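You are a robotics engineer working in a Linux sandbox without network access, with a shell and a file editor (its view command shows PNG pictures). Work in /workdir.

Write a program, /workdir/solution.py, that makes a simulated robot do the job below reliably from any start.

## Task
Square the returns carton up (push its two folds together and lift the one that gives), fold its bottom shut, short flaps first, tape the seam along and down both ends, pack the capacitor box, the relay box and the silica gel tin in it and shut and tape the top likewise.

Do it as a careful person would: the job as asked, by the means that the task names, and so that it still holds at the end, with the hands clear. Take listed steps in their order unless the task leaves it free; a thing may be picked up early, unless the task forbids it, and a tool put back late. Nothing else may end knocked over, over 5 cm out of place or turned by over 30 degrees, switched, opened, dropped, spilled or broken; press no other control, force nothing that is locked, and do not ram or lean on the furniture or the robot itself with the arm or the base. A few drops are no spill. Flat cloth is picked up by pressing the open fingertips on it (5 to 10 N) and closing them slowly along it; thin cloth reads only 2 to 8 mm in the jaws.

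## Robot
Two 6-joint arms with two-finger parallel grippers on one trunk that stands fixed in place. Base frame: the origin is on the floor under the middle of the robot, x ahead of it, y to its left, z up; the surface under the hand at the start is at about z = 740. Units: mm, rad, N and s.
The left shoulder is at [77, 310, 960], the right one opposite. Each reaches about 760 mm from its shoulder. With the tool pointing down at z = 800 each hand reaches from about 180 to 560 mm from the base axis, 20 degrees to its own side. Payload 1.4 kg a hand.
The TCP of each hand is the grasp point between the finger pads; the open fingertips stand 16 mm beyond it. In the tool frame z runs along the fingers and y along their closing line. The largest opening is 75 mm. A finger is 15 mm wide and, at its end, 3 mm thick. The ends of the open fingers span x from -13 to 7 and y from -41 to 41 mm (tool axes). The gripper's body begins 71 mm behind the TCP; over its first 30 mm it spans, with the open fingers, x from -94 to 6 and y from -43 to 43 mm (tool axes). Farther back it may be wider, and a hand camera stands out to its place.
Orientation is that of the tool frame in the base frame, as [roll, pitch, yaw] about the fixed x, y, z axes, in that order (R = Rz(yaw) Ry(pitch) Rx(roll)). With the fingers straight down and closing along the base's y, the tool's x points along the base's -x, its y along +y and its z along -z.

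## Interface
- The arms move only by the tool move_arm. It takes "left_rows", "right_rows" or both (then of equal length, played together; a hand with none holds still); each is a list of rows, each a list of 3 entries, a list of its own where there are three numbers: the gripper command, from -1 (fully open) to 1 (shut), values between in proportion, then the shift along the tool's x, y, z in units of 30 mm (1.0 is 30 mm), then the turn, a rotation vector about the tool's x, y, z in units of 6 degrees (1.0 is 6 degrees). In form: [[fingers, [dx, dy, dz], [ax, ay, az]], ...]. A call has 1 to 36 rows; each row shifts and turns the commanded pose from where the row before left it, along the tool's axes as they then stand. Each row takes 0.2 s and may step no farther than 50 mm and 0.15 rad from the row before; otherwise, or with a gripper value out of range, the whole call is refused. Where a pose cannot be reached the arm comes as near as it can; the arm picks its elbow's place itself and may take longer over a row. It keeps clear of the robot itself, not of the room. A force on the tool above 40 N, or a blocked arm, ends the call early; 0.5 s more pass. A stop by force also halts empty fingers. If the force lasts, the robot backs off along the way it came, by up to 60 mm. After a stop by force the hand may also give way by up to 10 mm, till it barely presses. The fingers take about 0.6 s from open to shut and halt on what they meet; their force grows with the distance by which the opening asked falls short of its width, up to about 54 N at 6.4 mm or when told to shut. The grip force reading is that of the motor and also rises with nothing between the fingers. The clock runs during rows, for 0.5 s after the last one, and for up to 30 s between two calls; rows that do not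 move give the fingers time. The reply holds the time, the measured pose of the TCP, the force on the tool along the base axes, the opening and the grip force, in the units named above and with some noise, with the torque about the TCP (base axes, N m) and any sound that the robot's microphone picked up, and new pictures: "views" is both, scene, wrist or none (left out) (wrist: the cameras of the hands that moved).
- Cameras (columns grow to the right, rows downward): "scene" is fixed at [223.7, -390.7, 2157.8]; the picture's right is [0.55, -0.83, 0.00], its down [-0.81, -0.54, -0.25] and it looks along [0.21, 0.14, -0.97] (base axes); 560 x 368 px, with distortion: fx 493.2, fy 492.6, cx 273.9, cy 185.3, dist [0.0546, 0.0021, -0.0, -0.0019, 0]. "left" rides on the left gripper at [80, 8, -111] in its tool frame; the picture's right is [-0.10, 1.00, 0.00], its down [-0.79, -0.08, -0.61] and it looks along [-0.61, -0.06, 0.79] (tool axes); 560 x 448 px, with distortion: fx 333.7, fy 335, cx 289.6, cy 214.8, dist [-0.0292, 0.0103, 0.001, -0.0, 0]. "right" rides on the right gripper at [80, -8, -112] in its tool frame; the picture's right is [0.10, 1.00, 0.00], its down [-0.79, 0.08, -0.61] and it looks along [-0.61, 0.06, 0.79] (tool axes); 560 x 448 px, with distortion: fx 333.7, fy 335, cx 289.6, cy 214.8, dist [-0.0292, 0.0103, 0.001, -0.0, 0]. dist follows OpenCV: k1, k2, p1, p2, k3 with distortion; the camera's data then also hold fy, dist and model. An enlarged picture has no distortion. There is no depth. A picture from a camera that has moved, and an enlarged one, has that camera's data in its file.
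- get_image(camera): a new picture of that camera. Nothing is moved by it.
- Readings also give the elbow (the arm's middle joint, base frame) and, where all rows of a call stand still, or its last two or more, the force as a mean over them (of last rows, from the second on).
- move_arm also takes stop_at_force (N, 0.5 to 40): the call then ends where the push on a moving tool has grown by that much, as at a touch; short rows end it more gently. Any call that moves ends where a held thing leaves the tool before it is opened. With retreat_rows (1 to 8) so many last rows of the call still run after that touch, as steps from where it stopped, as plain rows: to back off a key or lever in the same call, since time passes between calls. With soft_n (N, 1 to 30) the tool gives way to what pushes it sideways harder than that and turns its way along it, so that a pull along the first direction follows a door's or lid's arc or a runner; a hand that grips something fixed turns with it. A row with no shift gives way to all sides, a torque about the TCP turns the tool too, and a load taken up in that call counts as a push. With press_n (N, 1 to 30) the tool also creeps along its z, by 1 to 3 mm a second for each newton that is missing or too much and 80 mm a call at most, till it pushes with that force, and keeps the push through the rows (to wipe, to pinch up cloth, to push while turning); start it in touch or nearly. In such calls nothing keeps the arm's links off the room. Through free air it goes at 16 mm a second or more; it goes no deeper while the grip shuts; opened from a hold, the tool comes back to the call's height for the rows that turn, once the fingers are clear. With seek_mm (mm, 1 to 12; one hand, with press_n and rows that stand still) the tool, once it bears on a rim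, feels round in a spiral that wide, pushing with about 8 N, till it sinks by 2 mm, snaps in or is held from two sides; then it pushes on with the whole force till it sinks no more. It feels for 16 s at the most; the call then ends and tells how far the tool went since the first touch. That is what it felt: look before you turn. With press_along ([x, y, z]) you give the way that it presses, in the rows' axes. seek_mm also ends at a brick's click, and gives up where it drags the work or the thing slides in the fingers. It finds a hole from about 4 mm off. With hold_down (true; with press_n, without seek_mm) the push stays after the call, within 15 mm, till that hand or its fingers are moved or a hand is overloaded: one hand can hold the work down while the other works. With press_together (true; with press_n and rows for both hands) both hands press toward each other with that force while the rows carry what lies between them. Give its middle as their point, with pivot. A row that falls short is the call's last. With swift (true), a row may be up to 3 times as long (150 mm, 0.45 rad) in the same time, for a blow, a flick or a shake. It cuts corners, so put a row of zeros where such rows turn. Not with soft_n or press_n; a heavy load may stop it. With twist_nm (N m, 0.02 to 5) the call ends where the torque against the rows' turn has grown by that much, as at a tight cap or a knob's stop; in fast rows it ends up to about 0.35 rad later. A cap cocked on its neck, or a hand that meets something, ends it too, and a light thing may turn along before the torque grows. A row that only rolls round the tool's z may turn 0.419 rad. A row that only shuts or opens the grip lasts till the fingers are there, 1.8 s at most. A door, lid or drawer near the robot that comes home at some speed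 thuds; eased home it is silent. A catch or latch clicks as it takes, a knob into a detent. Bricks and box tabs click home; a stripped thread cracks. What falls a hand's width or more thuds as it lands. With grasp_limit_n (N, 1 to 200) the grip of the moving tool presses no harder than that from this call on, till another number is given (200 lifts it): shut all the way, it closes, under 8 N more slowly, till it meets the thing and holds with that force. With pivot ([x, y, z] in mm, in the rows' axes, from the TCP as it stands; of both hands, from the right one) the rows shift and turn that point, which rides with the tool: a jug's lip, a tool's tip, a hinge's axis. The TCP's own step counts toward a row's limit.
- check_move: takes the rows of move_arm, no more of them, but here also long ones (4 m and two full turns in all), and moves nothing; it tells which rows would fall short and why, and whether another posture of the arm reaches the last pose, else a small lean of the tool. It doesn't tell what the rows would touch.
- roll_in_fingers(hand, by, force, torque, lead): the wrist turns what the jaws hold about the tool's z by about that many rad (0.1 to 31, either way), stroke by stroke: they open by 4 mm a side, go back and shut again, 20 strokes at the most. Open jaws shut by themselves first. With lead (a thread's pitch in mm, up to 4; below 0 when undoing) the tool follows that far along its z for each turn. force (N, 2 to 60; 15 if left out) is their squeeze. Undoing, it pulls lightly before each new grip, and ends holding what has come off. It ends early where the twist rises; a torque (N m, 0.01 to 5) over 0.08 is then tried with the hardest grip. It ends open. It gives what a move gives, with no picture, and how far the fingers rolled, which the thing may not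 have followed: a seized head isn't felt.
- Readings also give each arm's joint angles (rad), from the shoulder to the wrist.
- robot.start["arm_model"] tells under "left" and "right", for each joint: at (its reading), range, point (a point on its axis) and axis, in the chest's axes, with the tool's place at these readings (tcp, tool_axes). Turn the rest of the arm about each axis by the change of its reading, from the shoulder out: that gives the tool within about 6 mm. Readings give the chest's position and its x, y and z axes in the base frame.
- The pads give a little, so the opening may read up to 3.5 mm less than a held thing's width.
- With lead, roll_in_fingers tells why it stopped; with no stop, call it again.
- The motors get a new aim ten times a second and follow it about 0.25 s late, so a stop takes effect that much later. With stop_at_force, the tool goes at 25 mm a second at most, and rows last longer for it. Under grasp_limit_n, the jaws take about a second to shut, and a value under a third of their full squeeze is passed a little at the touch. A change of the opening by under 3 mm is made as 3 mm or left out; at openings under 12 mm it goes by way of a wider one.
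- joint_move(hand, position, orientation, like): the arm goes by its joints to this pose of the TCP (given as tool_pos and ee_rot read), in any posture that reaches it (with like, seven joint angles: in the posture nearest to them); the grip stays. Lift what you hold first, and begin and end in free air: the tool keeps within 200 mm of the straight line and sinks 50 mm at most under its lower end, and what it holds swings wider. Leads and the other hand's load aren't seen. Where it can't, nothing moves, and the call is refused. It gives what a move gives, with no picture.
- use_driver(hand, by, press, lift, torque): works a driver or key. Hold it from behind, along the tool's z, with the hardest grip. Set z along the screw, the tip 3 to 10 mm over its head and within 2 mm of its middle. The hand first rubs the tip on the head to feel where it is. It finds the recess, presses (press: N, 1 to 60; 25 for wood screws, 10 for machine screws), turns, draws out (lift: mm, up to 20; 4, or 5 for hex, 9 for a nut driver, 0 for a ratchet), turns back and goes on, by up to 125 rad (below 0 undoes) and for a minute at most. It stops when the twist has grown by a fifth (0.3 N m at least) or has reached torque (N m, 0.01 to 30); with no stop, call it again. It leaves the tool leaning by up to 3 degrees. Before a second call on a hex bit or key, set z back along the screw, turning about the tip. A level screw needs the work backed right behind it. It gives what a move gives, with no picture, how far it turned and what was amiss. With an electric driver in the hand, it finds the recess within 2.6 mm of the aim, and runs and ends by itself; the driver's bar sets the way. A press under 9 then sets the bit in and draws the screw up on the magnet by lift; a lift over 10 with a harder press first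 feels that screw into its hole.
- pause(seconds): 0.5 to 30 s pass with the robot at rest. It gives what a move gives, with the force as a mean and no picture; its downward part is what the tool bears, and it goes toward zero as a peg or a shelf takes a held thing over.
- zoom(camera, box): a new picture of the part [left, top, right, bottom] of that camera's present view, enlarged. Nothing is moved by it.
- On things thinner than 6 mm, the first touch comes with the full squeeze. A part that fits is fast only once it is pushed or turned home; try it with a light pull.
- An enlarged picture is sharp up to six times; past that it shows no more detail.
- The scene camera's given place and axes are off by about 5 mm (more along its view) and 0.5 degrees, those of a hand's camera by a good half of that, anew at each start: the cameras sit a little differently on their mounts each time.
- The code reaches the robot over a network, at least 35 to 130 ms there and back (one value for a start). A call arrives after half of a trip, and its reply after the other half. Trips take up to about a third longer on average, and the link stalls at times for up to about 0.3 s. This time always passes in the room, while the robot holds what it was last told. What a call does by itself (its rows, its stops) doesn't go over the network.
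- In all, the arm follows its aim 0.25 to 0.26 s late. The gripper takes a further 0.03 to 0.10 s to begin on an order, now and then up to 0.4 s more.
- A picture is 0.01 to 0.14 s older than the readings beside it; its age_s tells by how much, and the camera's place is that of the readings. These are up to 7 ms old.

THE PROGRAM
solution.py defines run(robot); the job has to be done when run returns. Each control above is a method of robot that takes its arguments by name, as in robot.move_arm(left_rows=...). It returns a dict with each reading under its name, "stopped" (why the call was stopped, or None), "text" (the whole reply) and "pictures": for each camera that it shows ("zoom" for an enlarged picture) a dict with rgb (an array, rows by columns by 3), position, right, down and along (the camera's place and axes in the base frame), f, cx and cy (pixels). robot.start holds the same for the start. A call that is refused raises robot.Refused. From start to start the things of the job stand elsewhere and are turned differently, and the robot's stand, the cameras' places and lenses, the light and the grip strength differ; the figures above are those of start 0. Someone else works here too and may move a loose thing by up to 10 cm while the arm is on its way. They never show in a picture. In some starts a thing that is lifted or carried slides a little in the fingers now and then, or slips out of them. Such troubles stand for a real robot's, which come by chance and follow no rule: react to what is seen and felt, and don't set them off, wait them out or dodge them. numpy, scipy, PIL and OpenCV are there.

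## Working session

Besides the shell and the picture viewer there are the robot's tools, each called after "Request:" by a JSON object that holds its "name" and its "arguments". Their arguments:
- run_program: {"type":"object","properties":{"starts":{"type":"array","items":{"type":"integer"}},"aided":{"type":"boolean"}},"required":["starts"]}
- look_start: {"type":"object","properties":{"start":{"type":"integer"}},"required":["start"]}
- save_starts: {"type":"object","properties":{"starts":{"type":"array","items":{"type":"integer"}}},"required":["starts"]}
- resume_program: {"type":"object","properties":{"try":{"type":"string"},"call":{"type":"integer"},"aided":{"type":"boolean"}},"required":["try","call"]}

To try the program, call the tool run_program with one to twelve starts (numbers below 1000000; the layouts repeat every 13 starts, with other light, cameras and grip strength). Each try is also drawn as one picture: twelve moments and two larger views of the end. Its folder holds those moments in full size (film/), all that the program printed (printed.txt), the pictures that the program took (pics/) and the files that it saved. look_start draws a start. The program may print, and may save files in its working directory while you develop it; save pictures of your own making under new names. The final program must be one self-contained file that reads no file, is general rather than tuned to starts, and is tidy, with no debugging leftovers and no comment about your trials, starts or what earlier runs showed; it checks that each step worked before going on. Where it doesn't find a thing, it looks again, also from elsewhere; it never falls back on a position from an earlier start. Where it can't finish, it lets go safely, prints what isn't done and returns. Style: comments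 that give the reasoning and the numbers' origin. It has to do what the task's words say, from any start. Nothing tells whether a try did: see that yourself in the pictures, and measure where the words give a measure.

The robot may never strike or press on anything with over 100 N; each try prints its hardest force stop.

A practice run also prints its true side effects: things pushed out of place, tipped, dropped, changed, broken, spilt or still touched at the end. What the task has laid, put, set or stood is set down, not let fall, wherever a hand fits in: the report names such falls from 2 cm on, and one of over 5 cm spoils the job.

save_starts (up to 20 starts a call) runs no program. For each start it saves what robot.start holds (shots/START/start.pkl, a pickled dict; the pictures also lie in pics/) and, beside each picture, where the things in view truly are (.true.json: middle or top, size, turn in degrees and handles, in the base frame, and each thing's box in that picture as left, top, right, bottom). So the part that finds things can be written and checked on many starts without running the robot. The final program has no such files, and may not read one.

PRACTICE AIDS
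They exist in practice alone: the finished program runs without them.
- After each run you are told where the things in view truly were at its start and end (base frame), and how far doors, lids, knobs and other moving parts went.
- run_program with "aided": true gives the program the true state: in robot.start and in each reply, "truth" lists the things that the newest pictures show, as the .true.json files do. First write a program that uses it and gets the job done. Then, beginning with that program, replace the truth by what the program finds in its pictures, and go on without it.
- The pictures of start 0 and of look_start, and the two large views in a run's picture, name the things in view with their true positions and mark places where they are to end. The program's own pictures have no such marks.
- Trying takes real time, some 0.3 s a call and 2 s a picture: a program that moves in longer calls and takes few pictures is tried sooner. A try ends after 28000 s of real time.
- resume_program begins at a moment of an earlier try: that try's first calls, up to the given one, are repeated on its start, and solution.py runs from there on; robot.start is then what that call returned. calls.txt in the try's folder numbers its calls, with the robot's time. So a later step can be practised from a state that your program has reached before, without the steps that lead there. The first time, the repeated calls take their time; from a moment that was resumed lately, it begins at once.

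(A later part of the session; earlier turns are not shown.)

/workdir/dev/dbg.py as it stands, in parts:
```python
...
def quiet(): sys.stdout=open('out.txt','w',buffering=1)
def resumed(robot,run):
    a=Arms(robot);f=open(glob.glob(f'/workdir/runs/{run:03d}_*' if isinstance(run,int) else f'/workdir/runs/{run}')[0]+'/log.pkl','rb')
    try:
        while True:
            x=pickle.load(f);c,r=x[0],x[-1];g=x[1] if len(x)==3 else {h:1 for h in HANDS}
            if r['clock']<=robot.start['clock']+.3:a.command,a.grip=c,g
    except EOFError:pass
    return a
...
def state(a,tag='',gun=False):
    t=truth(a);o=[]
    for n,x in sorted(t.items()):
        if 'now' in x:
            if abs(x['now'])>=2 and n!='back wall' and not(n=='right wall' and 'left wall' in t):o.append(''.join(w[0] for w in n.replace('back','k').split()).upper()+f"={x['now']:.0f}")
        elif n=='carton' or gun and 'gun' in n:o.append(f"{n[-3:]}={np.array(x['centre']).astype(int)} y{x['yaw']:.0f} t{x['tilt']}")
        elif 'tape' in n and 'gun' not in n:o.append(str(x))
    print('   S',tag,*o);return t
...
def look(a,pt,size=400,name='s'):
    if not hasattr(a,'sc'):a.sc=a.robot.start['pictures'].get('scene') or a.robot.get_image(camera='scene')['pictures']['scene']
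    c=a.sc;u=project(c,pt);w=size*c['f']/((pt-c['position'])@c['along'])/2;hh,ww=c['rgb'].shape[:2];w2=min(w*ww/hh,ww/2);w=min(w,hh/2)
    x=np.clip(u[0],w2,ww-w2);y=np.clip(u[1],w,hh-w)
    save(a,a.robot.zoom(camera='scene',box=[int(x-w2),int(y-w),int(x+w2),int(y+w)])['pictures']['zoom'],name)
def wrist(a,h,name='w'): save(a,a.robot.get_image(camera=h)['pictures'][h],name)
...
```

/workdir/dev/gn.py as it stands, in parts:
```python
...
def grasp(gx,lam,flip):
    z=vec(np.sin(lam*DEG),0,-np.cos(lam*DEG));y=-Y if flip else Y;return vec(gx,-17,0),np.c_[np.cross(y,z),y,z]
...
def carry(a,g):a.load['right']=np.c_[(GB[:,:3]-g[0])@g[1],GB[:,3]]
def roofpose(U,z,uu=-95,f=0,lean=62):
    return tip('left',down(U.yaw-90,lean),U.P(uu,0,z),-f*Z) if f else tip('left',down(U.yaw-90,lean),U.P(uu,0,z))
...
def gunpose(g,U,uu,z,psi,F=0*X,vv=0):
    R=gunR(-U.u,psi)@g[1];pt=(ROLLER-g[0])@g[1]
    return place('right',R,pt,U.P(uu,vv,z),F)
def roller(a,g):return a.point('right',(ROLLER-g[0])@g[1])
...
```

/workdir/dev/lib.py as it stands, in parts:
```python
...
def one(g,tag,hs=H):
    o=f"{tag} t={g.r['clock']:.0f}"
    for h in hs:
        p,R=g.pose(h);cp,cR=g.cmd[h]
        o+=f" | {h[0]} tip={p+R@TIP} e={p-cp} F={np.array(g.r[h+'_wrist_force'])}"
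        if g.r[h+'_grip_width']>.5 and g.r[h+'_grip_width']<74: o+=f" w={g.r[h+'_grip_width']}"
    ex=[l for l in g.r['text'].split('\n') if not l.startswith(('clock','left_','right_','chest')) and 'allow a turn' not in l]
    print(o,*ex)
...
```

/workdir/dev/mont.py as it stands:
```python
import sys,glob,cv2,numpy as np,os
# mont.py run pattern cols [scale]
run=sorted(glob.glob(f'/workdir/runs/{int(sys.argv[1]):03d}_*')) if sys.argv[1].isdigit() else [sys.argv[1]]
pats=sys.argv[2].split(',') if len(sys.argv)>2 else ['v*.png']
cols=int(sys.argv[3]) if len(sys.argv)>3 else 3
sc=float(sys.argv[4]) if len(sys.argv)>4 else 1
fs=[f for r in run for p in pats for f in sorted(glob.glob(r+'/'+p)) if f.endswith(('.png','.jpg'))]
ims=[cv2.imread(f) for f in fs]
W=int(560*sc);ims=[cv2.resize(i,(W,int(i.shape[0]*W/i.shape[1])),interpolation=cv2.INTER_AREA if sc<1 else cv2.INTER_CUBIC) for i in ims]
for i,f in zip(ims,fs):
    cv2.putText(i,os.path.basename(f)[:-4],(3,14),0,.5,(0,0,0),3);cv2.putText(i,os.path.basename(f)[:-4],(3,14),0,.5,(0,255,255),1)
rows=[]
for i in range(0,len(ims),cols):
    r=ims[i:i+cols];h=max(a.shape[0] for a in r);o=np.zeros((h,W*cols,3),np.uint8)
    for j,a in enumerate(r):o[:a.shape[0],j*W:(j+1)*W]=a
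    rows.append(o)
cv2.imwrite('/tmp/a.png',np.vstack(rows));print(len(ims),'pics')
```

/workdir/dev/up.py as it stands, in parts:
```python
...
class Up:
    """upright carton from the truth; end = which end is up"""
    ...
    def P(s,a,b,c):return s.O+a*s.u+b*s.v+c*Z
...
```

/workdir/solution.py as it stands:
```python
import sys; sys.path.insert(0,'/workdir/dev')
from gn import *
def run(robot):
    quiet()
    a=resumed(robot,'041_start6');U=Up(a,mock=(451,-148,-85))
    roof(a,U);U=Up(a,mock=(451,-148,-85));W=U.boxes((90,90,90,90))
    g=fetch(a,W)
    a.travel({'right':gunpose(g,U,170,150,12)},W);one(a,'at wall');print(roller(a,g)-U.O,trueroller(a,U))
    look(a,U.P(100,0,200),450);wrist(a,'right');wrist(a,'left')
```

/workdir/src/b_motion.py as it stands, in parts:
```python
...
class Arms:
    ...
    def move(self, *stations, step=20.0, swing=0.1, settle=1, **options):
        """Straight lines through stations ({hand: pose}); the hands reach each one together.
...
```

```bash
cd /workdir; cat runs/042_start6/out.txt; ls runs/042_start6; python3 dev/mont.py 042 'v*.png' 3
```

```text
roof t=303 | l [458 -56 935] e=[ 15 -21  34] F=[-2  0 13]
   S  KBF=83 ton=[ 366 -154  876] y-85 t90 FBF=90 LBF=90 LW=89 RBF=90
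grip t=310 | r [ 440 -474  752] e=[-2  0  1] F=[1 0 4] w=21.8
{'name': 'red tape gun', 'centre': [499.0, -458.0, 769.0], 'size': [307.0, 125.0, 58.0], 'yaw': 55.0, 'tilt': 0, 'foot_top_z': [740.0, 798.0], 'handles': [[459.0, -545.0, 769.0]]}
grip t=328 | r [ 479 -518  750] e=[2 1 1] F=[ 2 -2  3] w=21.8
   S  KBF=82 ton=[ 365 -154  876] y-85 t90 FBF=90 LBF=90 LW=89 gun=[ 491 -460  814] y56 t3 RBF=90
at wall t=336 | l [459 -57 935] e=[ 17 -22  35] F=[ 0  0 13] | r [ 478 -303 1068] e=[ -5   2 -23] F=[ 1  0 -4] w=21.8
[  -7.5 -162.4  127.2] {'centre': [461.0, -332.0, 1005.0], 'yaw': -121.0, 'tilt': 82, 'foot_top_z': [840.0, 1170.0], 'handles': [[470.0, -297.0, 1093.0]]}
calls.txt
film
film.png
log.pkl
out.txt
pics
printed.txt
solution.py
v01_s.pkl
v01_s.png
v02_w.pkl
v02_w.png
v03_w.pkl
v03_w.png
3 pics
```

View /tmp/a.png

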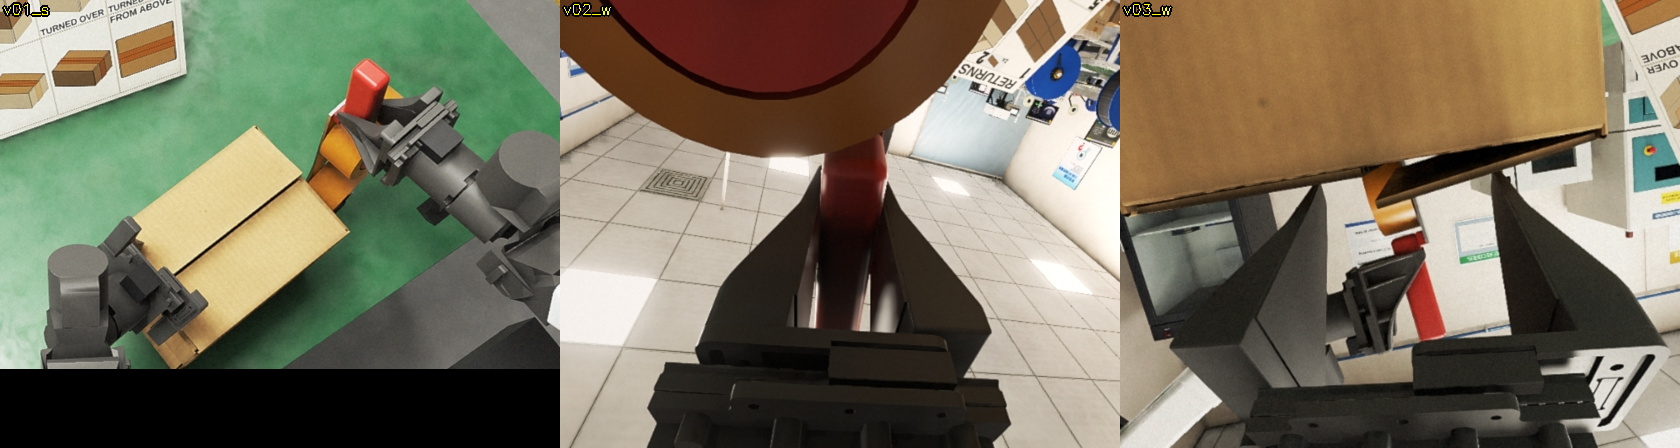

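```bash
cd /workdir; ls runs | head -20; ls runs/002* runs/003* runs/004* | head -80; cat dev/mont.py; cat dev/mock.py; cat dev/lib.py | head -60
```

```text
002_start0
003_start0
004_start6
005_start6
006_start6
007_start6
008_start6
009_start6
010_start19
010_start6
011_start19
012_start6
013_start6
014_start6
015_start6
016_start6
017_start6
018_start6
019_start6
020_start6
runs/002_start0:
calls.txt
card1.png
card2.png
card3.png
card4.png
cart.png
film
film.png
goods.png
gun.png
gun2.png
pics
printed.txt
solution.py

runs/003_start0:
calls.txt
film
film.png
pics
printed.txt
solution.py
v01_gun_top.pkl
v01_gun_top.png
v02_hand.pkl
v02_hand.png
v03_gun_top2.pkl
v03_gun_top2.png
v04_gz.pkl
v04_gz.png
v05_gun_l.pkl
v05_gun_l.png
v06_gz.pkl
v06_gz.png
v07_gun_l.pkl
v07_gun_l.png
v08_gz.pkl
v08_gz.png
v09_gun_r.pkl
v09_gun_r.png
v10_gz.pkl
v10_gz.png
v11_fold.pkl
v11_fold.png
v12_hand.pkl
v12_hand.png

runs/004_start6:
calls.txt
film
film.png
pics
printed.txt
solution.py
v01_map.pkl
v01_map.png
v02_map.pkl
v02_map.png
v03_map.pkl
v03_map.png
v04_map.pkl
v04_map.png
v05_map.pkl
v05_map.png
v06_map.pkl
v06_map.png
v07_r.pkl
v07_r.png
v08_r.pkl
v08_r.png
v09_r.pkl
v09_r.png
v10_r.pkl
v10_r.png
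v11_r.pkl
v11_r.png
v12_r.pkl
v12_r.png
v13_hand.pkl
import sys,glob,cv2,numpy as np,os
# mont.py run pattern cols [scale]
run=sorted(glob.glob(f'/workdir/runs/{int(sys.argv[1]):03d}_*')) if sys.argv[1].isdigit() else [sys.argv[1]]
pats=sys.argv[2].split(',') if len(sys.argv)>2 else ['v*.png']
cols=int(sys.argv[3]) if len(sys.argv)>3 else 3
sc=float(sys.argv[4]) if len(sys.argv)>4 else 1
fs=[f for r in run for p in pats for f in sorted(glob.glob(r+'/'+p)) if f.endswith(('.png','.jpg'))]
ims=[cv2.imread(f) for f in fs]
W=int(560*sc);ims=[cv2.resize(i,(W,int(i.shape[0]*W/i.shape[1])),interpolation=cv2.INTER_AREA if sc<1 else cv2.INTER_CUBIC) for i in ims]
for i,f in zip(ims,fs):
    cv2.putText(i,os.path.basename(f)[:-4],(3,14),0,.5,(0,0,0),3);cv2.putText(i,os.path.basename(f)[:-4],(3,14),0,.5,(0,255,255),1)
rows=[]
for i in range(0,len(ims),cols):
    r=ims[i:i+cols];h=max(a.shape[0] for a in r);o=np.zeros((h,W*cols,3),np.uint8)
    for j,a in enumerate(r):o[:a.shape[0],j*W:(j+1)*W]=a
    rows.append(o)
cv2.imwrite('/tmp/a.png',np.vstack(rows));print(len(ims),'pics')
import sys,pickle,os,glob,importlib.util
sys.path.insert(0,'/workdir/dev')
import lib
from lib import *
class Mock:
    """kinematic stand-in: catches reach and collision warnings before a real try"""
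    def __init__(s,start,run=None,clock=None):
        s.start=pickle.load(open(f'/workdir/shots/{start}/start.pkl','rb'))
        import json
        s.truth=json.load(open(f'/workdir/shots/{start}/pics/000_scene.true.json'))
        if isinstance(s.truth,dict):s.truth=s.truth['things']
        for t in s.truth:
            if t['name'].endswith('left wall'):t['now']=10
        if run:
            f=open(glob.glob(f'/workdir/runs/{run:03d}_*')[0]+'/log.pkl','rb')
            try:
                while True:
                    r=pickle.load(f)[-1]
                    if r['clock']<=clock+.3:s.start.update(r)
            except EOFError:pass
        s.r={k:v for k,v in s.start.items() if k!='pictures'};s.r['text']='';s.r['stopped']=None
    def move_arm(s,**k):
        r=dict(s.r)
        for h in H:
            p=A(*r[h+'_tool_pos']);R=Ro.from_euler('xyz',r[h+'_ee_rot']).as_matrix()
            rows=k.get(h+'_rows',[])
            if 'stop_at_force' in k:rows=rows[:len(rows)//2]
            for g,d,a in rows:
                assert np.linalg.norm(d)*30<=50 and np.linalg.norm(a)*6*D<=.15,(d,a)
                p=p+R@A(*d)*30;R=R@Ro.from_rotvec(A(*a)*6*D).as_matrix()
            r[h+'_tool_pos']=p;r[h+'_ee_rot']=Ro.from_matrix(R).as_euler('xyz')
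        r['clock']+=.5+.2*max(len(k.get(h+'_rows',[])) for h in H);s.r=r;return r
    def check_move(s,**k):return {'truth':s.truth,'text':''}
    def pause(s,**k):return s.r
    def get_image(s,camera):return {'pictures':{camera:s.start['pictures'][camera]}}
    def zoom(s,camera,box):return {'pictures':{'zoom':s.start['pictures'][camera]}}
    def joint_move(s,hand,position,orientation,**k):
        s.r=dict(s.r);s.r[hand+'_tool_pos']=position;s.r[hand+'_ee_rot']=orientation;return s.r
if __name__=='__main__':
    os.makedirs('/tmp/mock',exist_ok=True);os.chdir('/tmp/mock')
    sp=importlib.util.spec_from_file_location('sol','/workdir/solution.py');m=importlib.util.module_from_spec(sp);sp.loader.exec_module(m)
    a=sys.argv[1:]
    try:m.run(Mock(int(a[0]),*([int(a[1]),float(a[2])] if len(a)>1 else [])))
    finally:
        sys.stdout=sys.__stdout__;L=open('out.txt').read().split('\n');last=''
        for l in L:
            if l.startswith(('WARN','COLL','!')):print(l.replace('np.float64','')[:120],'  after',last[:20])
            elif not l.startswith('   S'):last=l
        print('mock end',L[-3][:30] if len(L)>2 else '')
import cv2,pickle,time,os
from kin import *
from geo import *
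H=('left','right')
class Rig:
    def __init__(s,robot,cmd=None):
        s.robot=robot; s.r=robot.start; s.n=0; s.world=[TABLE]+BODY
        s.cmd={h:s.pose(h) for h in H}
        s.g={h:(-1.0 if s.r[h+'_grip_width']>70 else 1.0) for h in H}
    def pose(s,h):
        return np.array(s.r[h+'_tool_pos'],float),Ro.from_euler('xyz',s.r[h+'_ee_rot']).as_matrix()
    def say(s,tag=''):
        o=[f"[{tag}] t={s.r['clock']:.1f} stop={s.r['stopped']}"]
        for h in H:
            p,R=s.pose(h);cp,cR=s.cmd[h]
            o.append(f"   {h[0]} p={p} err={p-cp} aerr={rv(R@cR.T)/D} F={np.array(s.r[h+'_wrist_force'])} T={s.r[h+'_ft_torque']} w={s.r[h+'_grip_width']} gf={s.r[h+'_gripper_force']}")
        ex=[l for l in s.r['text'].split('\n') if not l.startswith(('clock','left_','right_','chest'))]
        print('\n'.join(o+['   | '+l for l in ex]))
    def call(s,**k):
        s.r=s.robot.move_arm(**k)
        if not s.r['stopped'] and 'out of reach' not in s.r['text']:
            pickle.dump((dict(s.cmd),{k:v for k,v in s.r.items() if k not in('pictures','truth')}),open('log.pkl','ab'))
        return s.r
    def play(s,paths,views=None,**k):
        """paths: hand -> list of (p,R,g) one per row"""
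        n=max(len(v) for v in paths.values())
        paths={h:list(v)+[v[-1]]*(n-len(v)) for h,v in paths.items()}
        for h,v in paths.items():
            w=min(worst(h,p,R,g,s.world,('tip','f1'))for p,R,g in v)
            m=min((ik(h,p,R)for p,R,g in v),key=lambda a:a[1])
            if m[1]<.02:print('WARN reach',h,round(m[1],2),m[0]/D)
            if w[0]<0:
                print('COLLIDES',h,w)
                if w[0]<-8: raise SystemExit
        full={h:paths.get(h,[s.cmd[h]+(s.g[h],)]*n) for h in H}
        ag=min(armgap(balls('left',*a),balls('right',*b)) for a,b in zip(full['left'],full['right']))
        if ag<5:print('WARN arms',round(ag))
        for i in range(0,n,36):
            a={}
            for h,v in paths.items():
                p0,R0=s.cmd[h];rows=[]
                for p,R,g in v[i:i+36]:
                    rows.append([float(g),(R0.T@(p-p0)/30).tolist(),(rv(R0.T@R)/(6*D)).tolist()]);p0,R0=p,R
                a[h+'_rows']=rows;s.cmd[h]=(p0,R0);s.g[h]=g
            if views and i+36>=n: a['views']=views
            s.call(**a,**k)
            if s.r['stopped'] or 'out of reach' in s.r['text']:
                print('STOPPED',[l for l in s.r['text'].split('\n') if not l.startswith(('clock','left_','right_','chest')) and 'allow a turn' not in l])
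                for h in paths: s.cmd[h]=s.pose(h)
                break
        return s.r
    def line(s,h,pts,step=30,astep=0.12,n=None):
        out=[];p0,R0=s.cmd[h];g=s.g[h]
        for w in pts:
            p=p0 if w[0] is None else np.array(w[0],float);R=R0 if len(w)<2 or w[1] is None else w[1]
            if len(w)>2:g=w[2]
            v=rv(R0.T@R);m=n or max(1,int(np.ceil(max(np.linalg.norm(p-p0)/step,np.linalg.norm(v)/astep))))
            for i in range(1,m+1): out.append((p0+(p-p0)*i/m,R0@Ro.from_rotvec(v*i/m).as_matrix(),g))
            p0,R0=p,R
        return out
```

```bash
cd /workdir; python3 dev/mont.py 002 'card*.png,gun*.png' 3
```

```text
6 pics
```

View /tmp/a.png

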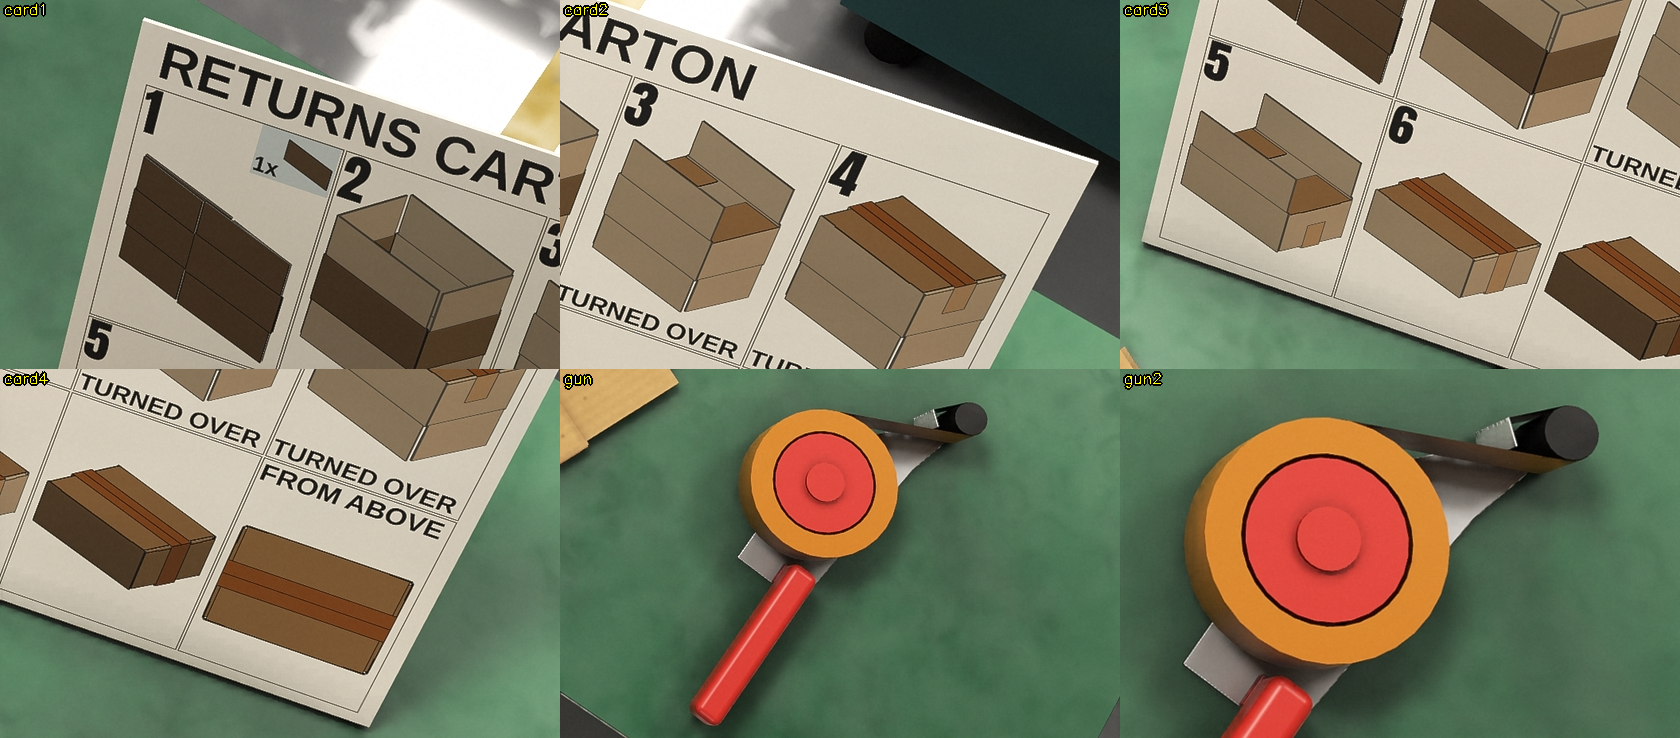

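```bash
cd /workdir; tail -4 runs/042_start6/calls.txt | cut -c1-150; cat > solution.py <<'E'
import sys; sys.path.insert(0,'/workdir/dev')
from gn import *
def run(robot):
    quiet()
    a=resumed(robot,'042_start6');U=Up(a,mock=(451,-148,-85))
    g=grasp(-60,0,1);carry(a,g)
    def loc(p):d=p-U.O;return np.array([d@U.u,d@U.v,d[2]])
    def go(pts,tag,step=6):
        ok=a.move(*[{'right':gunpose(g,U,uu,z,psi,5*Z-fu*U.u-fz*Z)} for uu,z,psi,fu,fz in pts],step=step,settle=2)
        one(a,tag);print('    roller',loc(roller(a,g)));state(a)
    go([(160,135,10,0,0)],'free')
    go([(138,135,10,0,0)],'near')
    go([(138,135,10,3,0)],'3');go([(138,135,10,6,0)],'6')
    go([(138,160,10,5,0)],'up');look(a,U.P(120,0,180),250)
    go([(138,187,10,5,0)],'up2')
    go([(124+14*np.cos(t*DEG),189+14*np.sin(t*DEG),10,5*np.cos(t*DEG),10*np.sin(t*DEG)) for t in(20,45,70,90)],'corner')
    go([(80,203,10,0,13)],'top');look(a,U.P(100,0,180),250)
    go([(20,203,10,0,13)],'top');look(a,U.P(80,0,180),300);wrist(a,'left')
E
python3 dev/mock.py 6 42 336
```

```text
153 336.0 s get_image
154 336.1 s zoom
155 336.2 s get_image
156 336.3 s get_image
mock end     roller [ 17.1 -34.4 165.1]
```

Request:
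{"name": "resume_program", "arguments": {"try": "042_start6", "call": 156, "aided": true}}

```text
start 6: the program ran to its end; ended at 356 s after 24 calls; force stops 0; side effects: w carton back bottom is still touched; w carton front bottom is still touched; w gun is still touched; picture: runs/043_start6/film.png
truly, at the start (base frame, mm): returns carton middle [491.0, -7.0, 742.0], turned -85.0 degrees; capacitor box middle [599.0, 328.0, 769.0], turned -21.0 degrees; returns carton inside top [446.0, -11.0, 828.0], turned -85.0 degrees; relay box middle [494.0, 263.0, 766.0], turned -79.0 degrees; silica gel tin middle [611.0, 190.0, 769.0], turned -178.0 degrees; returns carton front bottom flap middle [397.0, -15.0, 742.0], turned to 0.0 degrees (shut 90.0, open 0.0); returns carton left bottom flap middle [398.0, 21.0, 749.0], turned to 0.0 degrees (shut 90.0, open 0.0); returns carton back bottom flap middle [412.0, -184.0, 752.0], turned to 0.0 degrees (shut 90.0, open 0.0); returns carton left wall middle [488.0, 28.0, 749.0], turned to 2.0 degrees (shut 90.0, open 0.0); returns carton back wall middle [505.0, -176.0, 752.0], turned to 178.0 degrees (shut 90.0, open 0.0); returns carton left top flap middle [578.0, 36.0, 749.0], turned to 0.0 degrees (shut 90.0, open 0.0); returns carton front top flap middle [584.0, 1.0, 742.0], turned to 0.0 degrees (shut 90.0, open 0.0); returns board middle [492.0, 263.0, 744.0], turned -79.0 degrees; returns carton back top flap middle [599.0, -168.0, 752.0], turned to 0.0 degrees (shut 90.0, open 0.0)
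truly, at the end (base frame, mm): returns carton middle [353.0, -105.0, 876.0], turned -89.0 degrees; capacitor box middle [599.0, 328.0, 769.0], turned -21.0 degrees; returns carton inside top [440.0, -103.0, 921.0], turned -89.0 degrees; relay box middle [494.0, 263.0, 766.0], turned -79.0 degrees; silica gel tin middle [611.0, 190.0, 769.0], turned -178.0 degrees; returns carton left bottom flap middle [438.0, -24.0, 923.0], turned to 90.0 degrees (shut 90.0, open 0.0); returns carton back bottom flap middle [485.0, -102.0, 936.0], turned to 78.1 degrees (shut 90.0, open 0.0); red tape gun middle [441.0, -230.0, 1048.0], turned -115.0 degrees; returns carton front bottom flap middle [396.0, -104.0, 927.0], turned to 90.3 degrees (shut 90.0, open 0.0); returns carton left wall middle [438.0, 19.0, 876.0], turned to 89.8 degrees (shut 90.0, open 0.0); returns carton back wall middle [527.0, -101.0, 876.0], turned to 90.2 degrees (shut 90.0, open 0.0); returns carton right bottom flap middle [442.0, -182.0, 923.0], turned to 90.0 degrees (shut 90.0, open 0.0); returns carton left top flap middle [438.0, 19.0, 787.0], turned to 0.4 degrees (shut 90.0, open 0.0); returns carton right wall middle [443.0, -225.0, 876.0], turned to 89.8 degrees (shut 90.0, open 0.0); returns carton front top flap middle [354.0, -105.0, 783.0], turned to 0.7 degrees (shut 90.0, open 0.0); returns board middle [492.0, 263.0, 744.0], turned -79.0 degrees
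truly, parts that move: returns carton front bottom flap turns from 90 (shut) to 0 (open) degrees: 0 at the start, 0 to 90.3 on the way, 90.3 at the end; returns carton left bottom flap turns from 90 (shut) to 0 (open) degrees: 0 at the start, 0 to 90 on the way, 90 at the end; returns carton back bottom flap turns from 90 (shut) to 0 (open) degrees: 0 at the start, 0 to 82.8 on the way, 78.1 at the end; returns carton left wall turns from 90 (shut) to 0 (open) degrees: 2 at the start, 2 to 89.8 on the way, 89.8 at the end; returns carton back wall turns from 90 (shut) to 0 (open) degrees: 178 at the start, 90.2 to 178 on the way, 90.2 at the end; returns carton left top flap turns from 90 (shut) to 0 (open) degrees: 0 at the start, 0 to 0.4 on the way, 0.4 at the end; returns carton front top flap turns from 90 (shut) to 0 (open) degrees: 0 at the start, 0 to 1.6 on the way, 0.7 at the end; returns carton back top flap turns from 90 (shut) to 0 (open) degrees: 0 at the start, 0 to 0 on the way, 0 at the end
```

```bash
cd /workdir; cat runs/043_start6/out.txt; python3 dev/mont.py 043 'v*.png' 2 1.3
```

```text
free t=338 | l [459 -57 935] e=[ 17 -22  35] F=[ 0  0 13] | r [ 479 -300 1071] e=[ -4   3 -22] F=[ 0 -1 -4] w=21.8
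    roller [155.7  -7.3 127.7]
   S  KBF=82 ton=[ 365 -154  876] y-85 t90 FBF=90 LBF=90 LW=89 RBF=90
near t=340 | l [459 -57 935] e=[ 17 -22  35] F=[ 0  1 14] | r [ 478 -278 1070] e=[ -3   2 -23] F=[ 1  1 -4] w=21.8
    roller [134.3  -6.9 127.3]
   S  KBF=82 ton=[ 365 -154  876] y-85 t90 FBF=90 LBF=90 LW=89 RBF=90
3 t=341 | l [459 -57 935] e=[ 17 -22  35] F=[ 0  0 14] | r [ 478 -278 1071] e=[ -2 -10 -21] F=[ 1 -2 -5] w=21.8
    roller [131.8  -7.  127.9]
   S  KBF=82 ton=[ 365 -154  876] y-85 t90 FBF=90 LBF=90 LW=89 RBF=90
6 t=343 | l [459 -57 935] e=[ 17 -21  35] F=[ 0  1 14] | r [ 477 -276 1072] e=[ -1 -21 -20] F=[ 1 -5 -3] w=21.8
    roller [128.3  -7.3 128.7]
   S  KBF=82 ton=[ 365 -154  877] y-85 t90 FBF=90 LBF=90 LW=89 RBF=90
up t=345 | l [460 -57 936] e=[ 18 -22  36] F=[-1  1 13] | r [ 478 -275 1095] e=[ -1 -16 -22] F=[ 1 -4 -5] w=21.8
    roller [126.   -7.6 151.8]
   S  KBF=80 ton=[ 365 -151  879] y-85 t90 FBF=90 LBF=90 LW=89 RBF=90
up2 t=348 | l [461 -57 936] e=[ 18 -22  36] F=[ 1  2 14] | r [ 478 -274 1121] e=[  0 -15 -22] F=[ 1 -3 -5] w=21.8
    roller [124.6  -7.7 178.7]
   S  KBF=80 ton=[ 365 -149  881] y-85 t90 FBF=90 LBF=90 LW=89 RBF=90
corner t=349 | l [461 -56 935] e=[ 19 -21  35] F=[ 0  0 12] | r [ 473 -270 1110] e=[ -4  -4 -19] F=[ 2 -2 -4] w=21.8
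    roller [129.5 -29.8 170.5]
   S  KBF=79 ton=[ 365 -153  877] y-85 t90 FBF=90 LBF=90 LW=89 RBF=90
top t=352 | l [461 -56 935] e=[ 18 -21  35] F=[ 0  0 14] | r [ 468 -242 1102] e=[ -4 -19 -18] F=[-1 -6 -3] w=21.8
    roller [117.4 -39.7 165. ]
   S  KBF=80 ton=[ 358 -142  876] y-89 t90 FBF=90 LBF=90 LW=88 RBF=90
top t=355 | l [463 -55 935] e=[ 21 -20  35] F=[ 1  2 13] | r [ 462 -188 1101] e=[ -6 -24 -21] F=[-1 -8 -2] w=21.8
    roller [ 74.5 -43.  166. ]
   S  KBF=78 ton=[ 353 -105  876] y-89 t90 FBF=90 LBF=90 LW=90 RBF=90
4 pics
```

View /tmp/a.png

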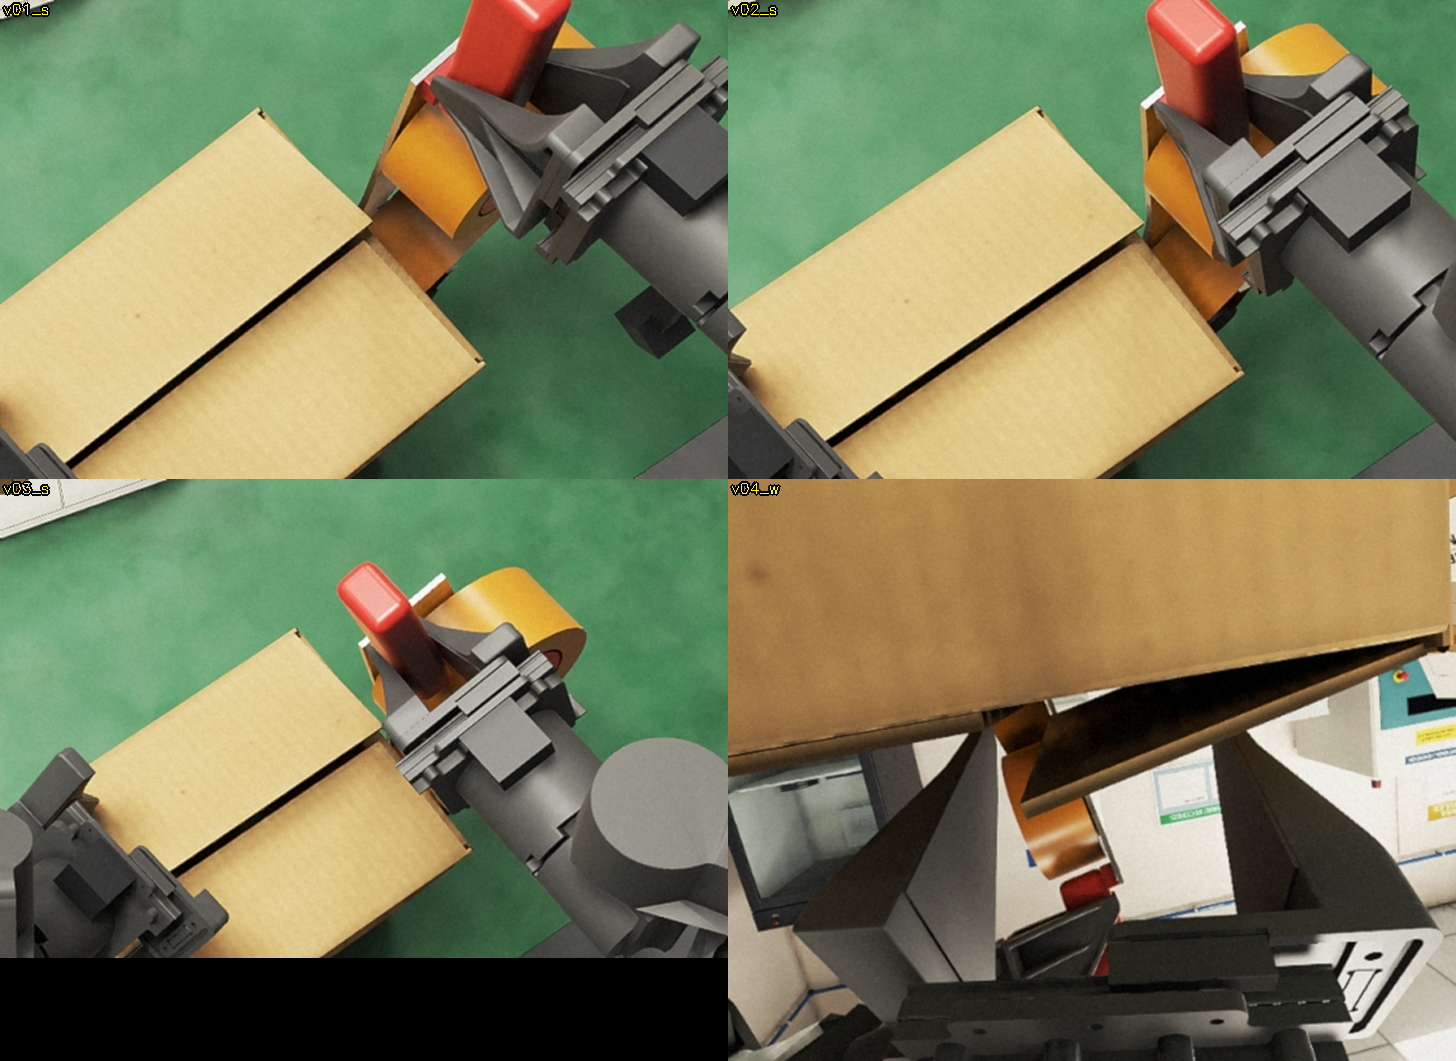

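```bash
cd /workdir; cat >> dev/gn.py <<'E'
class Roll:
    def __init__(s,a,U,g):s.a,s.U,s.g=a,U,g;s.off=np.zeros(3)
    def loc(s):d=roller(s.a,s.g)-s.U.O;return np.array([d@s.U.u,d@s.U.v,d[2]])
    def go(s,pts,tag,step=6,**k):
        a,U=s.a,s.U
        ok=a.move(*[{'right':gunpose(s.g,U,uu+s.off[0],z+s.off[2],psi,7*Z-fu*U.u-fz*Z,s.off[1])} for uu,z,psi,fu,fz in pts],step=step,settle=2,**k)
        one(a,tag);print('    roller',s.loc());return state(a)
    def fix(s,uu,z,psi):
        s.go([(uu,z,psi,0,0)],'free');s.off+=vec(uu,0,z)-s.loc();s.go([(uu,z,psi,0,0)],'fixed')
E
cat > solution.py <<'E'
import sys; sys.path.insert(0,'/workdir/dev')
from gn import *
def run(robot):
    quiet()
    a=resumed(robot,'042_start6');U=Up(a,mock=(451,-148,-85))
    g=grasp(-60,0,1);carry(a,g);r=Roll(a,U,g);r.off[1]=6;go=r.go
    go([(160,135,10,0,0)],'free')
    go([(132,135,10,0,0)],'near')
    go([(132,135,10,4,0)],'4')
    go([(132,160,10,3,0)],'up')
    go([(132,190,10,3,0)],'up2')
    go([(132,205,10,2,0),(124,222,10,0,0)],'up3');look(a,U.P(100,0,180),250)
    go([(105,222,10,0,0),(105,203,10,0,0)],'down')
    go([(105,203,10,0,8)],'press')
    go([(60,203,10,0,10)],'top');look(a,U.P(100,0,180),250)
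    go([(10,203,10,0,10)],'top');look(a,U.P(80,0,180),300);wrist(a,'left')
E
python3 dev/mock.py 6 42 336
```

```text
mock end     roller [  4.5 -16.8 177. ]
```

Request:
{"name": "resume_program", "arguments": {"try": "042_start6", "call": 156, "aided": true}}

```text
start 6: the program ran to its end; ended at 359 s after 26 calls; force stops 0; side effects: w carton front bottom is still touched; w gun is still touched; picture: runs/044_start6/film.png
truly, at the start (base frame, mm): returns carton middle [491.0, -7.0, 742.0], turned -85.0 degrees; capacitor box middle [599.0, 328.0, 769.0], turned -21.0 degrees; returns carton inside top [446.0, -11.0, 828.0], turned -85.0 degrees; relay box middle [494.0, 263.0, 766.0], turned -79.0 degrees; silica gel tin middle [611.0, 190.0, 769.0], turned -178.0 degrees; returns carton front bottom flap middle [397.0, -15.0, 742.0], turned to 0.0 degrees (shut 90.0, open 0.0); returns carton left bottom flap middle [398.0, 21.0, 749.0], turned to 0.0 degrees (shut 90.0, open 0.0); returns carton back bottom flap middle [412.0, -184.0, 752.0], turned to 0.0 degrees (shut 90.0, open 0.0); returns carton left wall middle [488.0, 28.0, 749.0], turned to 2.0 degrees (shut 90.0, open 0.0); returns carton back wall middle [505.0, -176.0, 752.0], turned to 178.0 degrees (shut 90.0, open 0.0); returns carton left top flap middle [578.0, 36.0, 749.0], turned to 0.0 degrees (shut 90.0, open 0.0); returns carton front top flap middle [584.0, 1.0, 742.0], turned to 0.0 degrees (shut 90.0, open 0.0); returns board middle [492.0, 263.0, 744.0], turned -79.0 degrees; returns carton back top flap middle [599.0, -168.0, 752.0], turned to 0.0 degrees (shut 90.0, open 0.0)
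truly, at the end (base frame, mm): returns carton middle [365.0, -154.0, 876.0], turned -85.0 degrees; capacitor box middle [599.0, 328.0, 769.0], turned -21.0 degrees; returns carton inside top [452.0, -147.0, 921.0], turned -85.0 degrees; relay box middle [494.0, 263.0, 766.0], turned -79.0 degrees; silica gel tin middle [611.0, 190.0, 769.0], turned -178.0 degrees; returns carton left bottom flap middle [444.0, -70.0, 923.0], turned to 90.0 degrees (shut 90.0, open 0.0); returns carton left wall middle [442.0, -27.0, 876.0], turned to 88.7 degrees (shut 90.0, open 0.0); red tape gun middle [466.0, -184.0, 1090.0], turned -89.0 degrees; returns carton back bottom flap middle [496.0, -147.0, 927.0], turned to 90.3 degrees (shut 90.0, open 0.0); returns carton front bottom flap middle [408.0, -151.0, 927.0], turned to 90.3 degrees (shut 90.0, open 0.0); returns carton back wall middle [539.0, -143.0, 876.0], turned to 91.3 degrees (shut 90.0, open 0.0); returns carton left top flap middle [442.0, -28.0, 787.0], turned to 0.4 degrees (shut 90.0, open 0.0); returns carton right wall middle [463.0, -270.0, 876.0], turned to 88.7 degrees (shut 90.0, open 0.0); returns board middle [492.0, 263.0, 744.0], turned -79.0 degrees; leaflet middle [861.0, -127.0, 873.0], turned -102.0 degrees
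truly, parts that move: returns carton front bottom flap turns from 90 (shut) to 0 (open) degrees: 0 at the start, 0 to 90.3 on the way, 90.3 at the end; returns carton left bottom flap turns from 90 (shut) to 0 (open) degrees: 0 at the start, 0 to 90 on the way, 90 at the end; returns carton back bottom flap turns from 90 (shut) to 0 (open) degrees: 0 at the start, 0 to 90.3 on the way, 90.3 at the end; returns carton left wall turns from 90 (shut) to 0 (open) degrees: 2 at the start, 2 to 88.7 on the way, 88.7 at the end; returns carton back wall turns from 90 (shut) to 0 (open) degrees: 178 at the start, 91.3 to 178 on the way, 91.3 at the end; returns carton left top flap turns from 90 (shut) to 0 (open) degrees: 0 at the start, 0 to 0.4 on the way, 0.4 at the end; returns carton front top flap turns from 90 (shut) to 0 (open) degrees: 0 at the start, 0 to 0 on the way, 0 at the end; returns carton back top flap turns from 90 (shut) to 0 (open) degrees: 0 at the start, 0 to 0 on the way, 0 at the end
```

```bash
cd /workdir; cat runs/044_start6/out.txt; python3 dev/mont.py 044 'v*.png' 2 1.3
```

```text
free t=338 | l [459 -56 935] e=[ 17 -21  35] F=[ 0  1 13] | r [ 486 -300 1076] e=[ -4   2 -23] F=[-2  0 -4] w=21.8
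    roller [157.2   3.2 133. ]
   S  KBF=82 ton=[ 365 -154  876] y-85 t90 FBF=90 LBF=90 LW=89 RBF=90
near t=340 | l [459 -56 935] e=[ 17 -21  35] F=[-1  0 13] | r [ 485 -274 1078] e=[ -2   0 -22] F=[-1 -1 -4] w=21.8
    roller [133.6   5.1 134.5]
   S  KBF=82 ton=[ 365 -154  876] y-85 t90 FBF=90 LBF=90 LW=89 RBF=90
4 t=342 | l [459 -56 935] e=[ 17 -21  35] F=[ 0  0 14] | r [ 485 -273 1078] e=[ -1 -16 -21] F=[ 1 -5 -6] w=21.8
    roller [130.3   4.9 134.6]
   S  KBF=82 ton=[ 365 -154  877] y-85 t90 FBF=90 LBF=90 LW=89 RBF=90
up t=344 | l [459 -56 935] e=[ 17 -21  35] F=[ 0  1 14] | r [ 484 -273 1101] e=[ -2 -12 -23] F=[ 1 -3 -5] w=21.8
    roller [130.8   3.  157.4]
   S  KBF=82 ton=[ 365 -154  877] y-85 t90 FBF=90 LBF=90 LW=89 RBF=90
   | heard: rip
up2 t=346 | l [460 -56 936] e=[ 17 -21  35] F=[-1  1 14] | r [ 484 -272 1131] e=[ -1 -10 -23] F=[ 0 -4 -6] w=21.8
    roller [129.    3.8 187.9]
   S  KBF=81 ton=[ 365 -153  878] y-85 t90 FBF=90 LBF=90 LW=89 RBF=90
   | heard: rip
up3 t=348 | l [461 -56 935] e=[ 18 -21  35] F=[ 1  1 14] | r [ 484 -265 1166] e=[ -1   1 -21] F=[ 1 -1 -5] w=21.8
    roller [124.5   4.6 222.3]
   S  KBF=80 ton=[ 365 -154  876] y-85 t90 FBF=90 LBF=90 LW=89 RBF=90
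down t=351 | l [457 -56 934] e=[ 15 -21  34] F=[ 0  0 13] | r [ 482 -245 1160] e=[-1  1 -8] F=[ 1 -1  0] w=21.8
    roller [102.5  14.3 216.2]
   S  KBF=86 ton=[ 365 -154  876] y-85 t90 FBF=90 LBF=90 LW=89 RBF=90
   | heard: rip
press t=353 | l [455 -56 933] e=[ 13 -21  33] F=[ 1  0 14] | r [ 483 -245 1153] e=[1 2 9] F=[-1  0  0] w=21.8
    roller [101.5  12.7 209.5]
   S  KBF=90 ton=[ 365 -154  876] y-85 t90 FBF=90 LBF=90 LW=89 RBF=90
   | heard: rip
top t=356 | l [455 -56 933] e=[ 13 -21  33] F=[ 0 -1 14] | r [ 479 -202 1152] e=[ 1  0 14] F=[-1 -1  2] w=21.8
    roller [ 59.1  12.7 208.7]
   S  KBF=90 ton=[ 365 -154  876] y-85 t90 FBF=90 LBF=90 LW=89 RBF=90
   | heard: rip, rip
top t=359 | l [455 -56 933] e=[ 12 -21  33] F=[ 0  0 14] | r [ 474 -152 1152] e=[ 1  0 13] F=[-1 -2  3] w=21.8
    roller [  7.7  11.2 208.2]
   S  KBF=90 ton=[ 365 -154  876] y-85 t90 FBF=90 LBF=90 LW=89 RBF=90
4 pics
```

View /tmp/a.png

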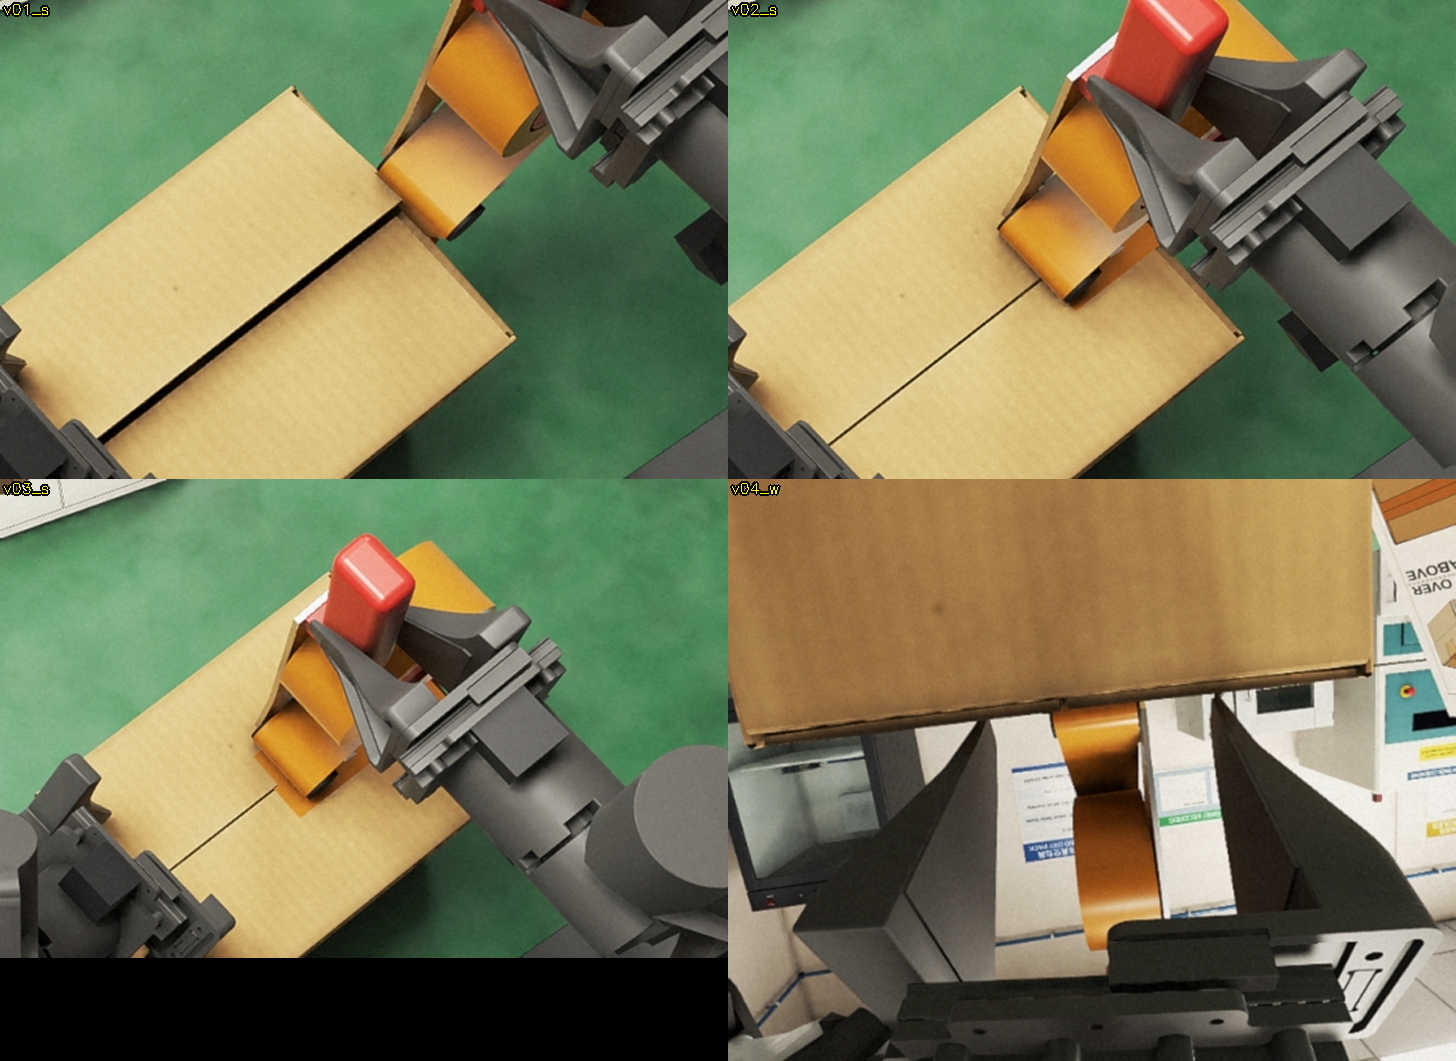

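```bash
cd /workdir; tail -1 runs/044_start6/calls.txt; cat > solution.py <<'E'
import sys; sys.path.insert(0,'/workdir/dev')
from gn import *
def run(robot):
    quiet()
    a=resumed(robot,'044_start6');U=Up(a,mock=(451,-148,-85))
    g=grasp(-60,0,1);carry(a,g);r=Roll(a,U,g);r.off[1]=6;go=r.go
    a.move({'left':roofpose(U,260,-150)},step=10);state(a,'left off')
    go([(10,215,10,0,0)],'ease')
    go([(10,235,10,0,0)],'up')
    go([(0,270,10,0,0)],'up');wrist(a,'left');look(a,U.P(40,0,180),300)
    go([(-20,310,10,0,0)],'up');wrist(a,'left')
    go([(160,310,10,0,0)],'back');wrist(a,'left');look(a,U.P(40,0,180),300)
    go([(230,310,10,0,0)],'back');look(a,U.P(80,0,180),300)
E
python3 dev/mock.py 6 44 359
```

```text
182 359.3 s get_image
mock end     roller [235.9  21.2 340.1]
```

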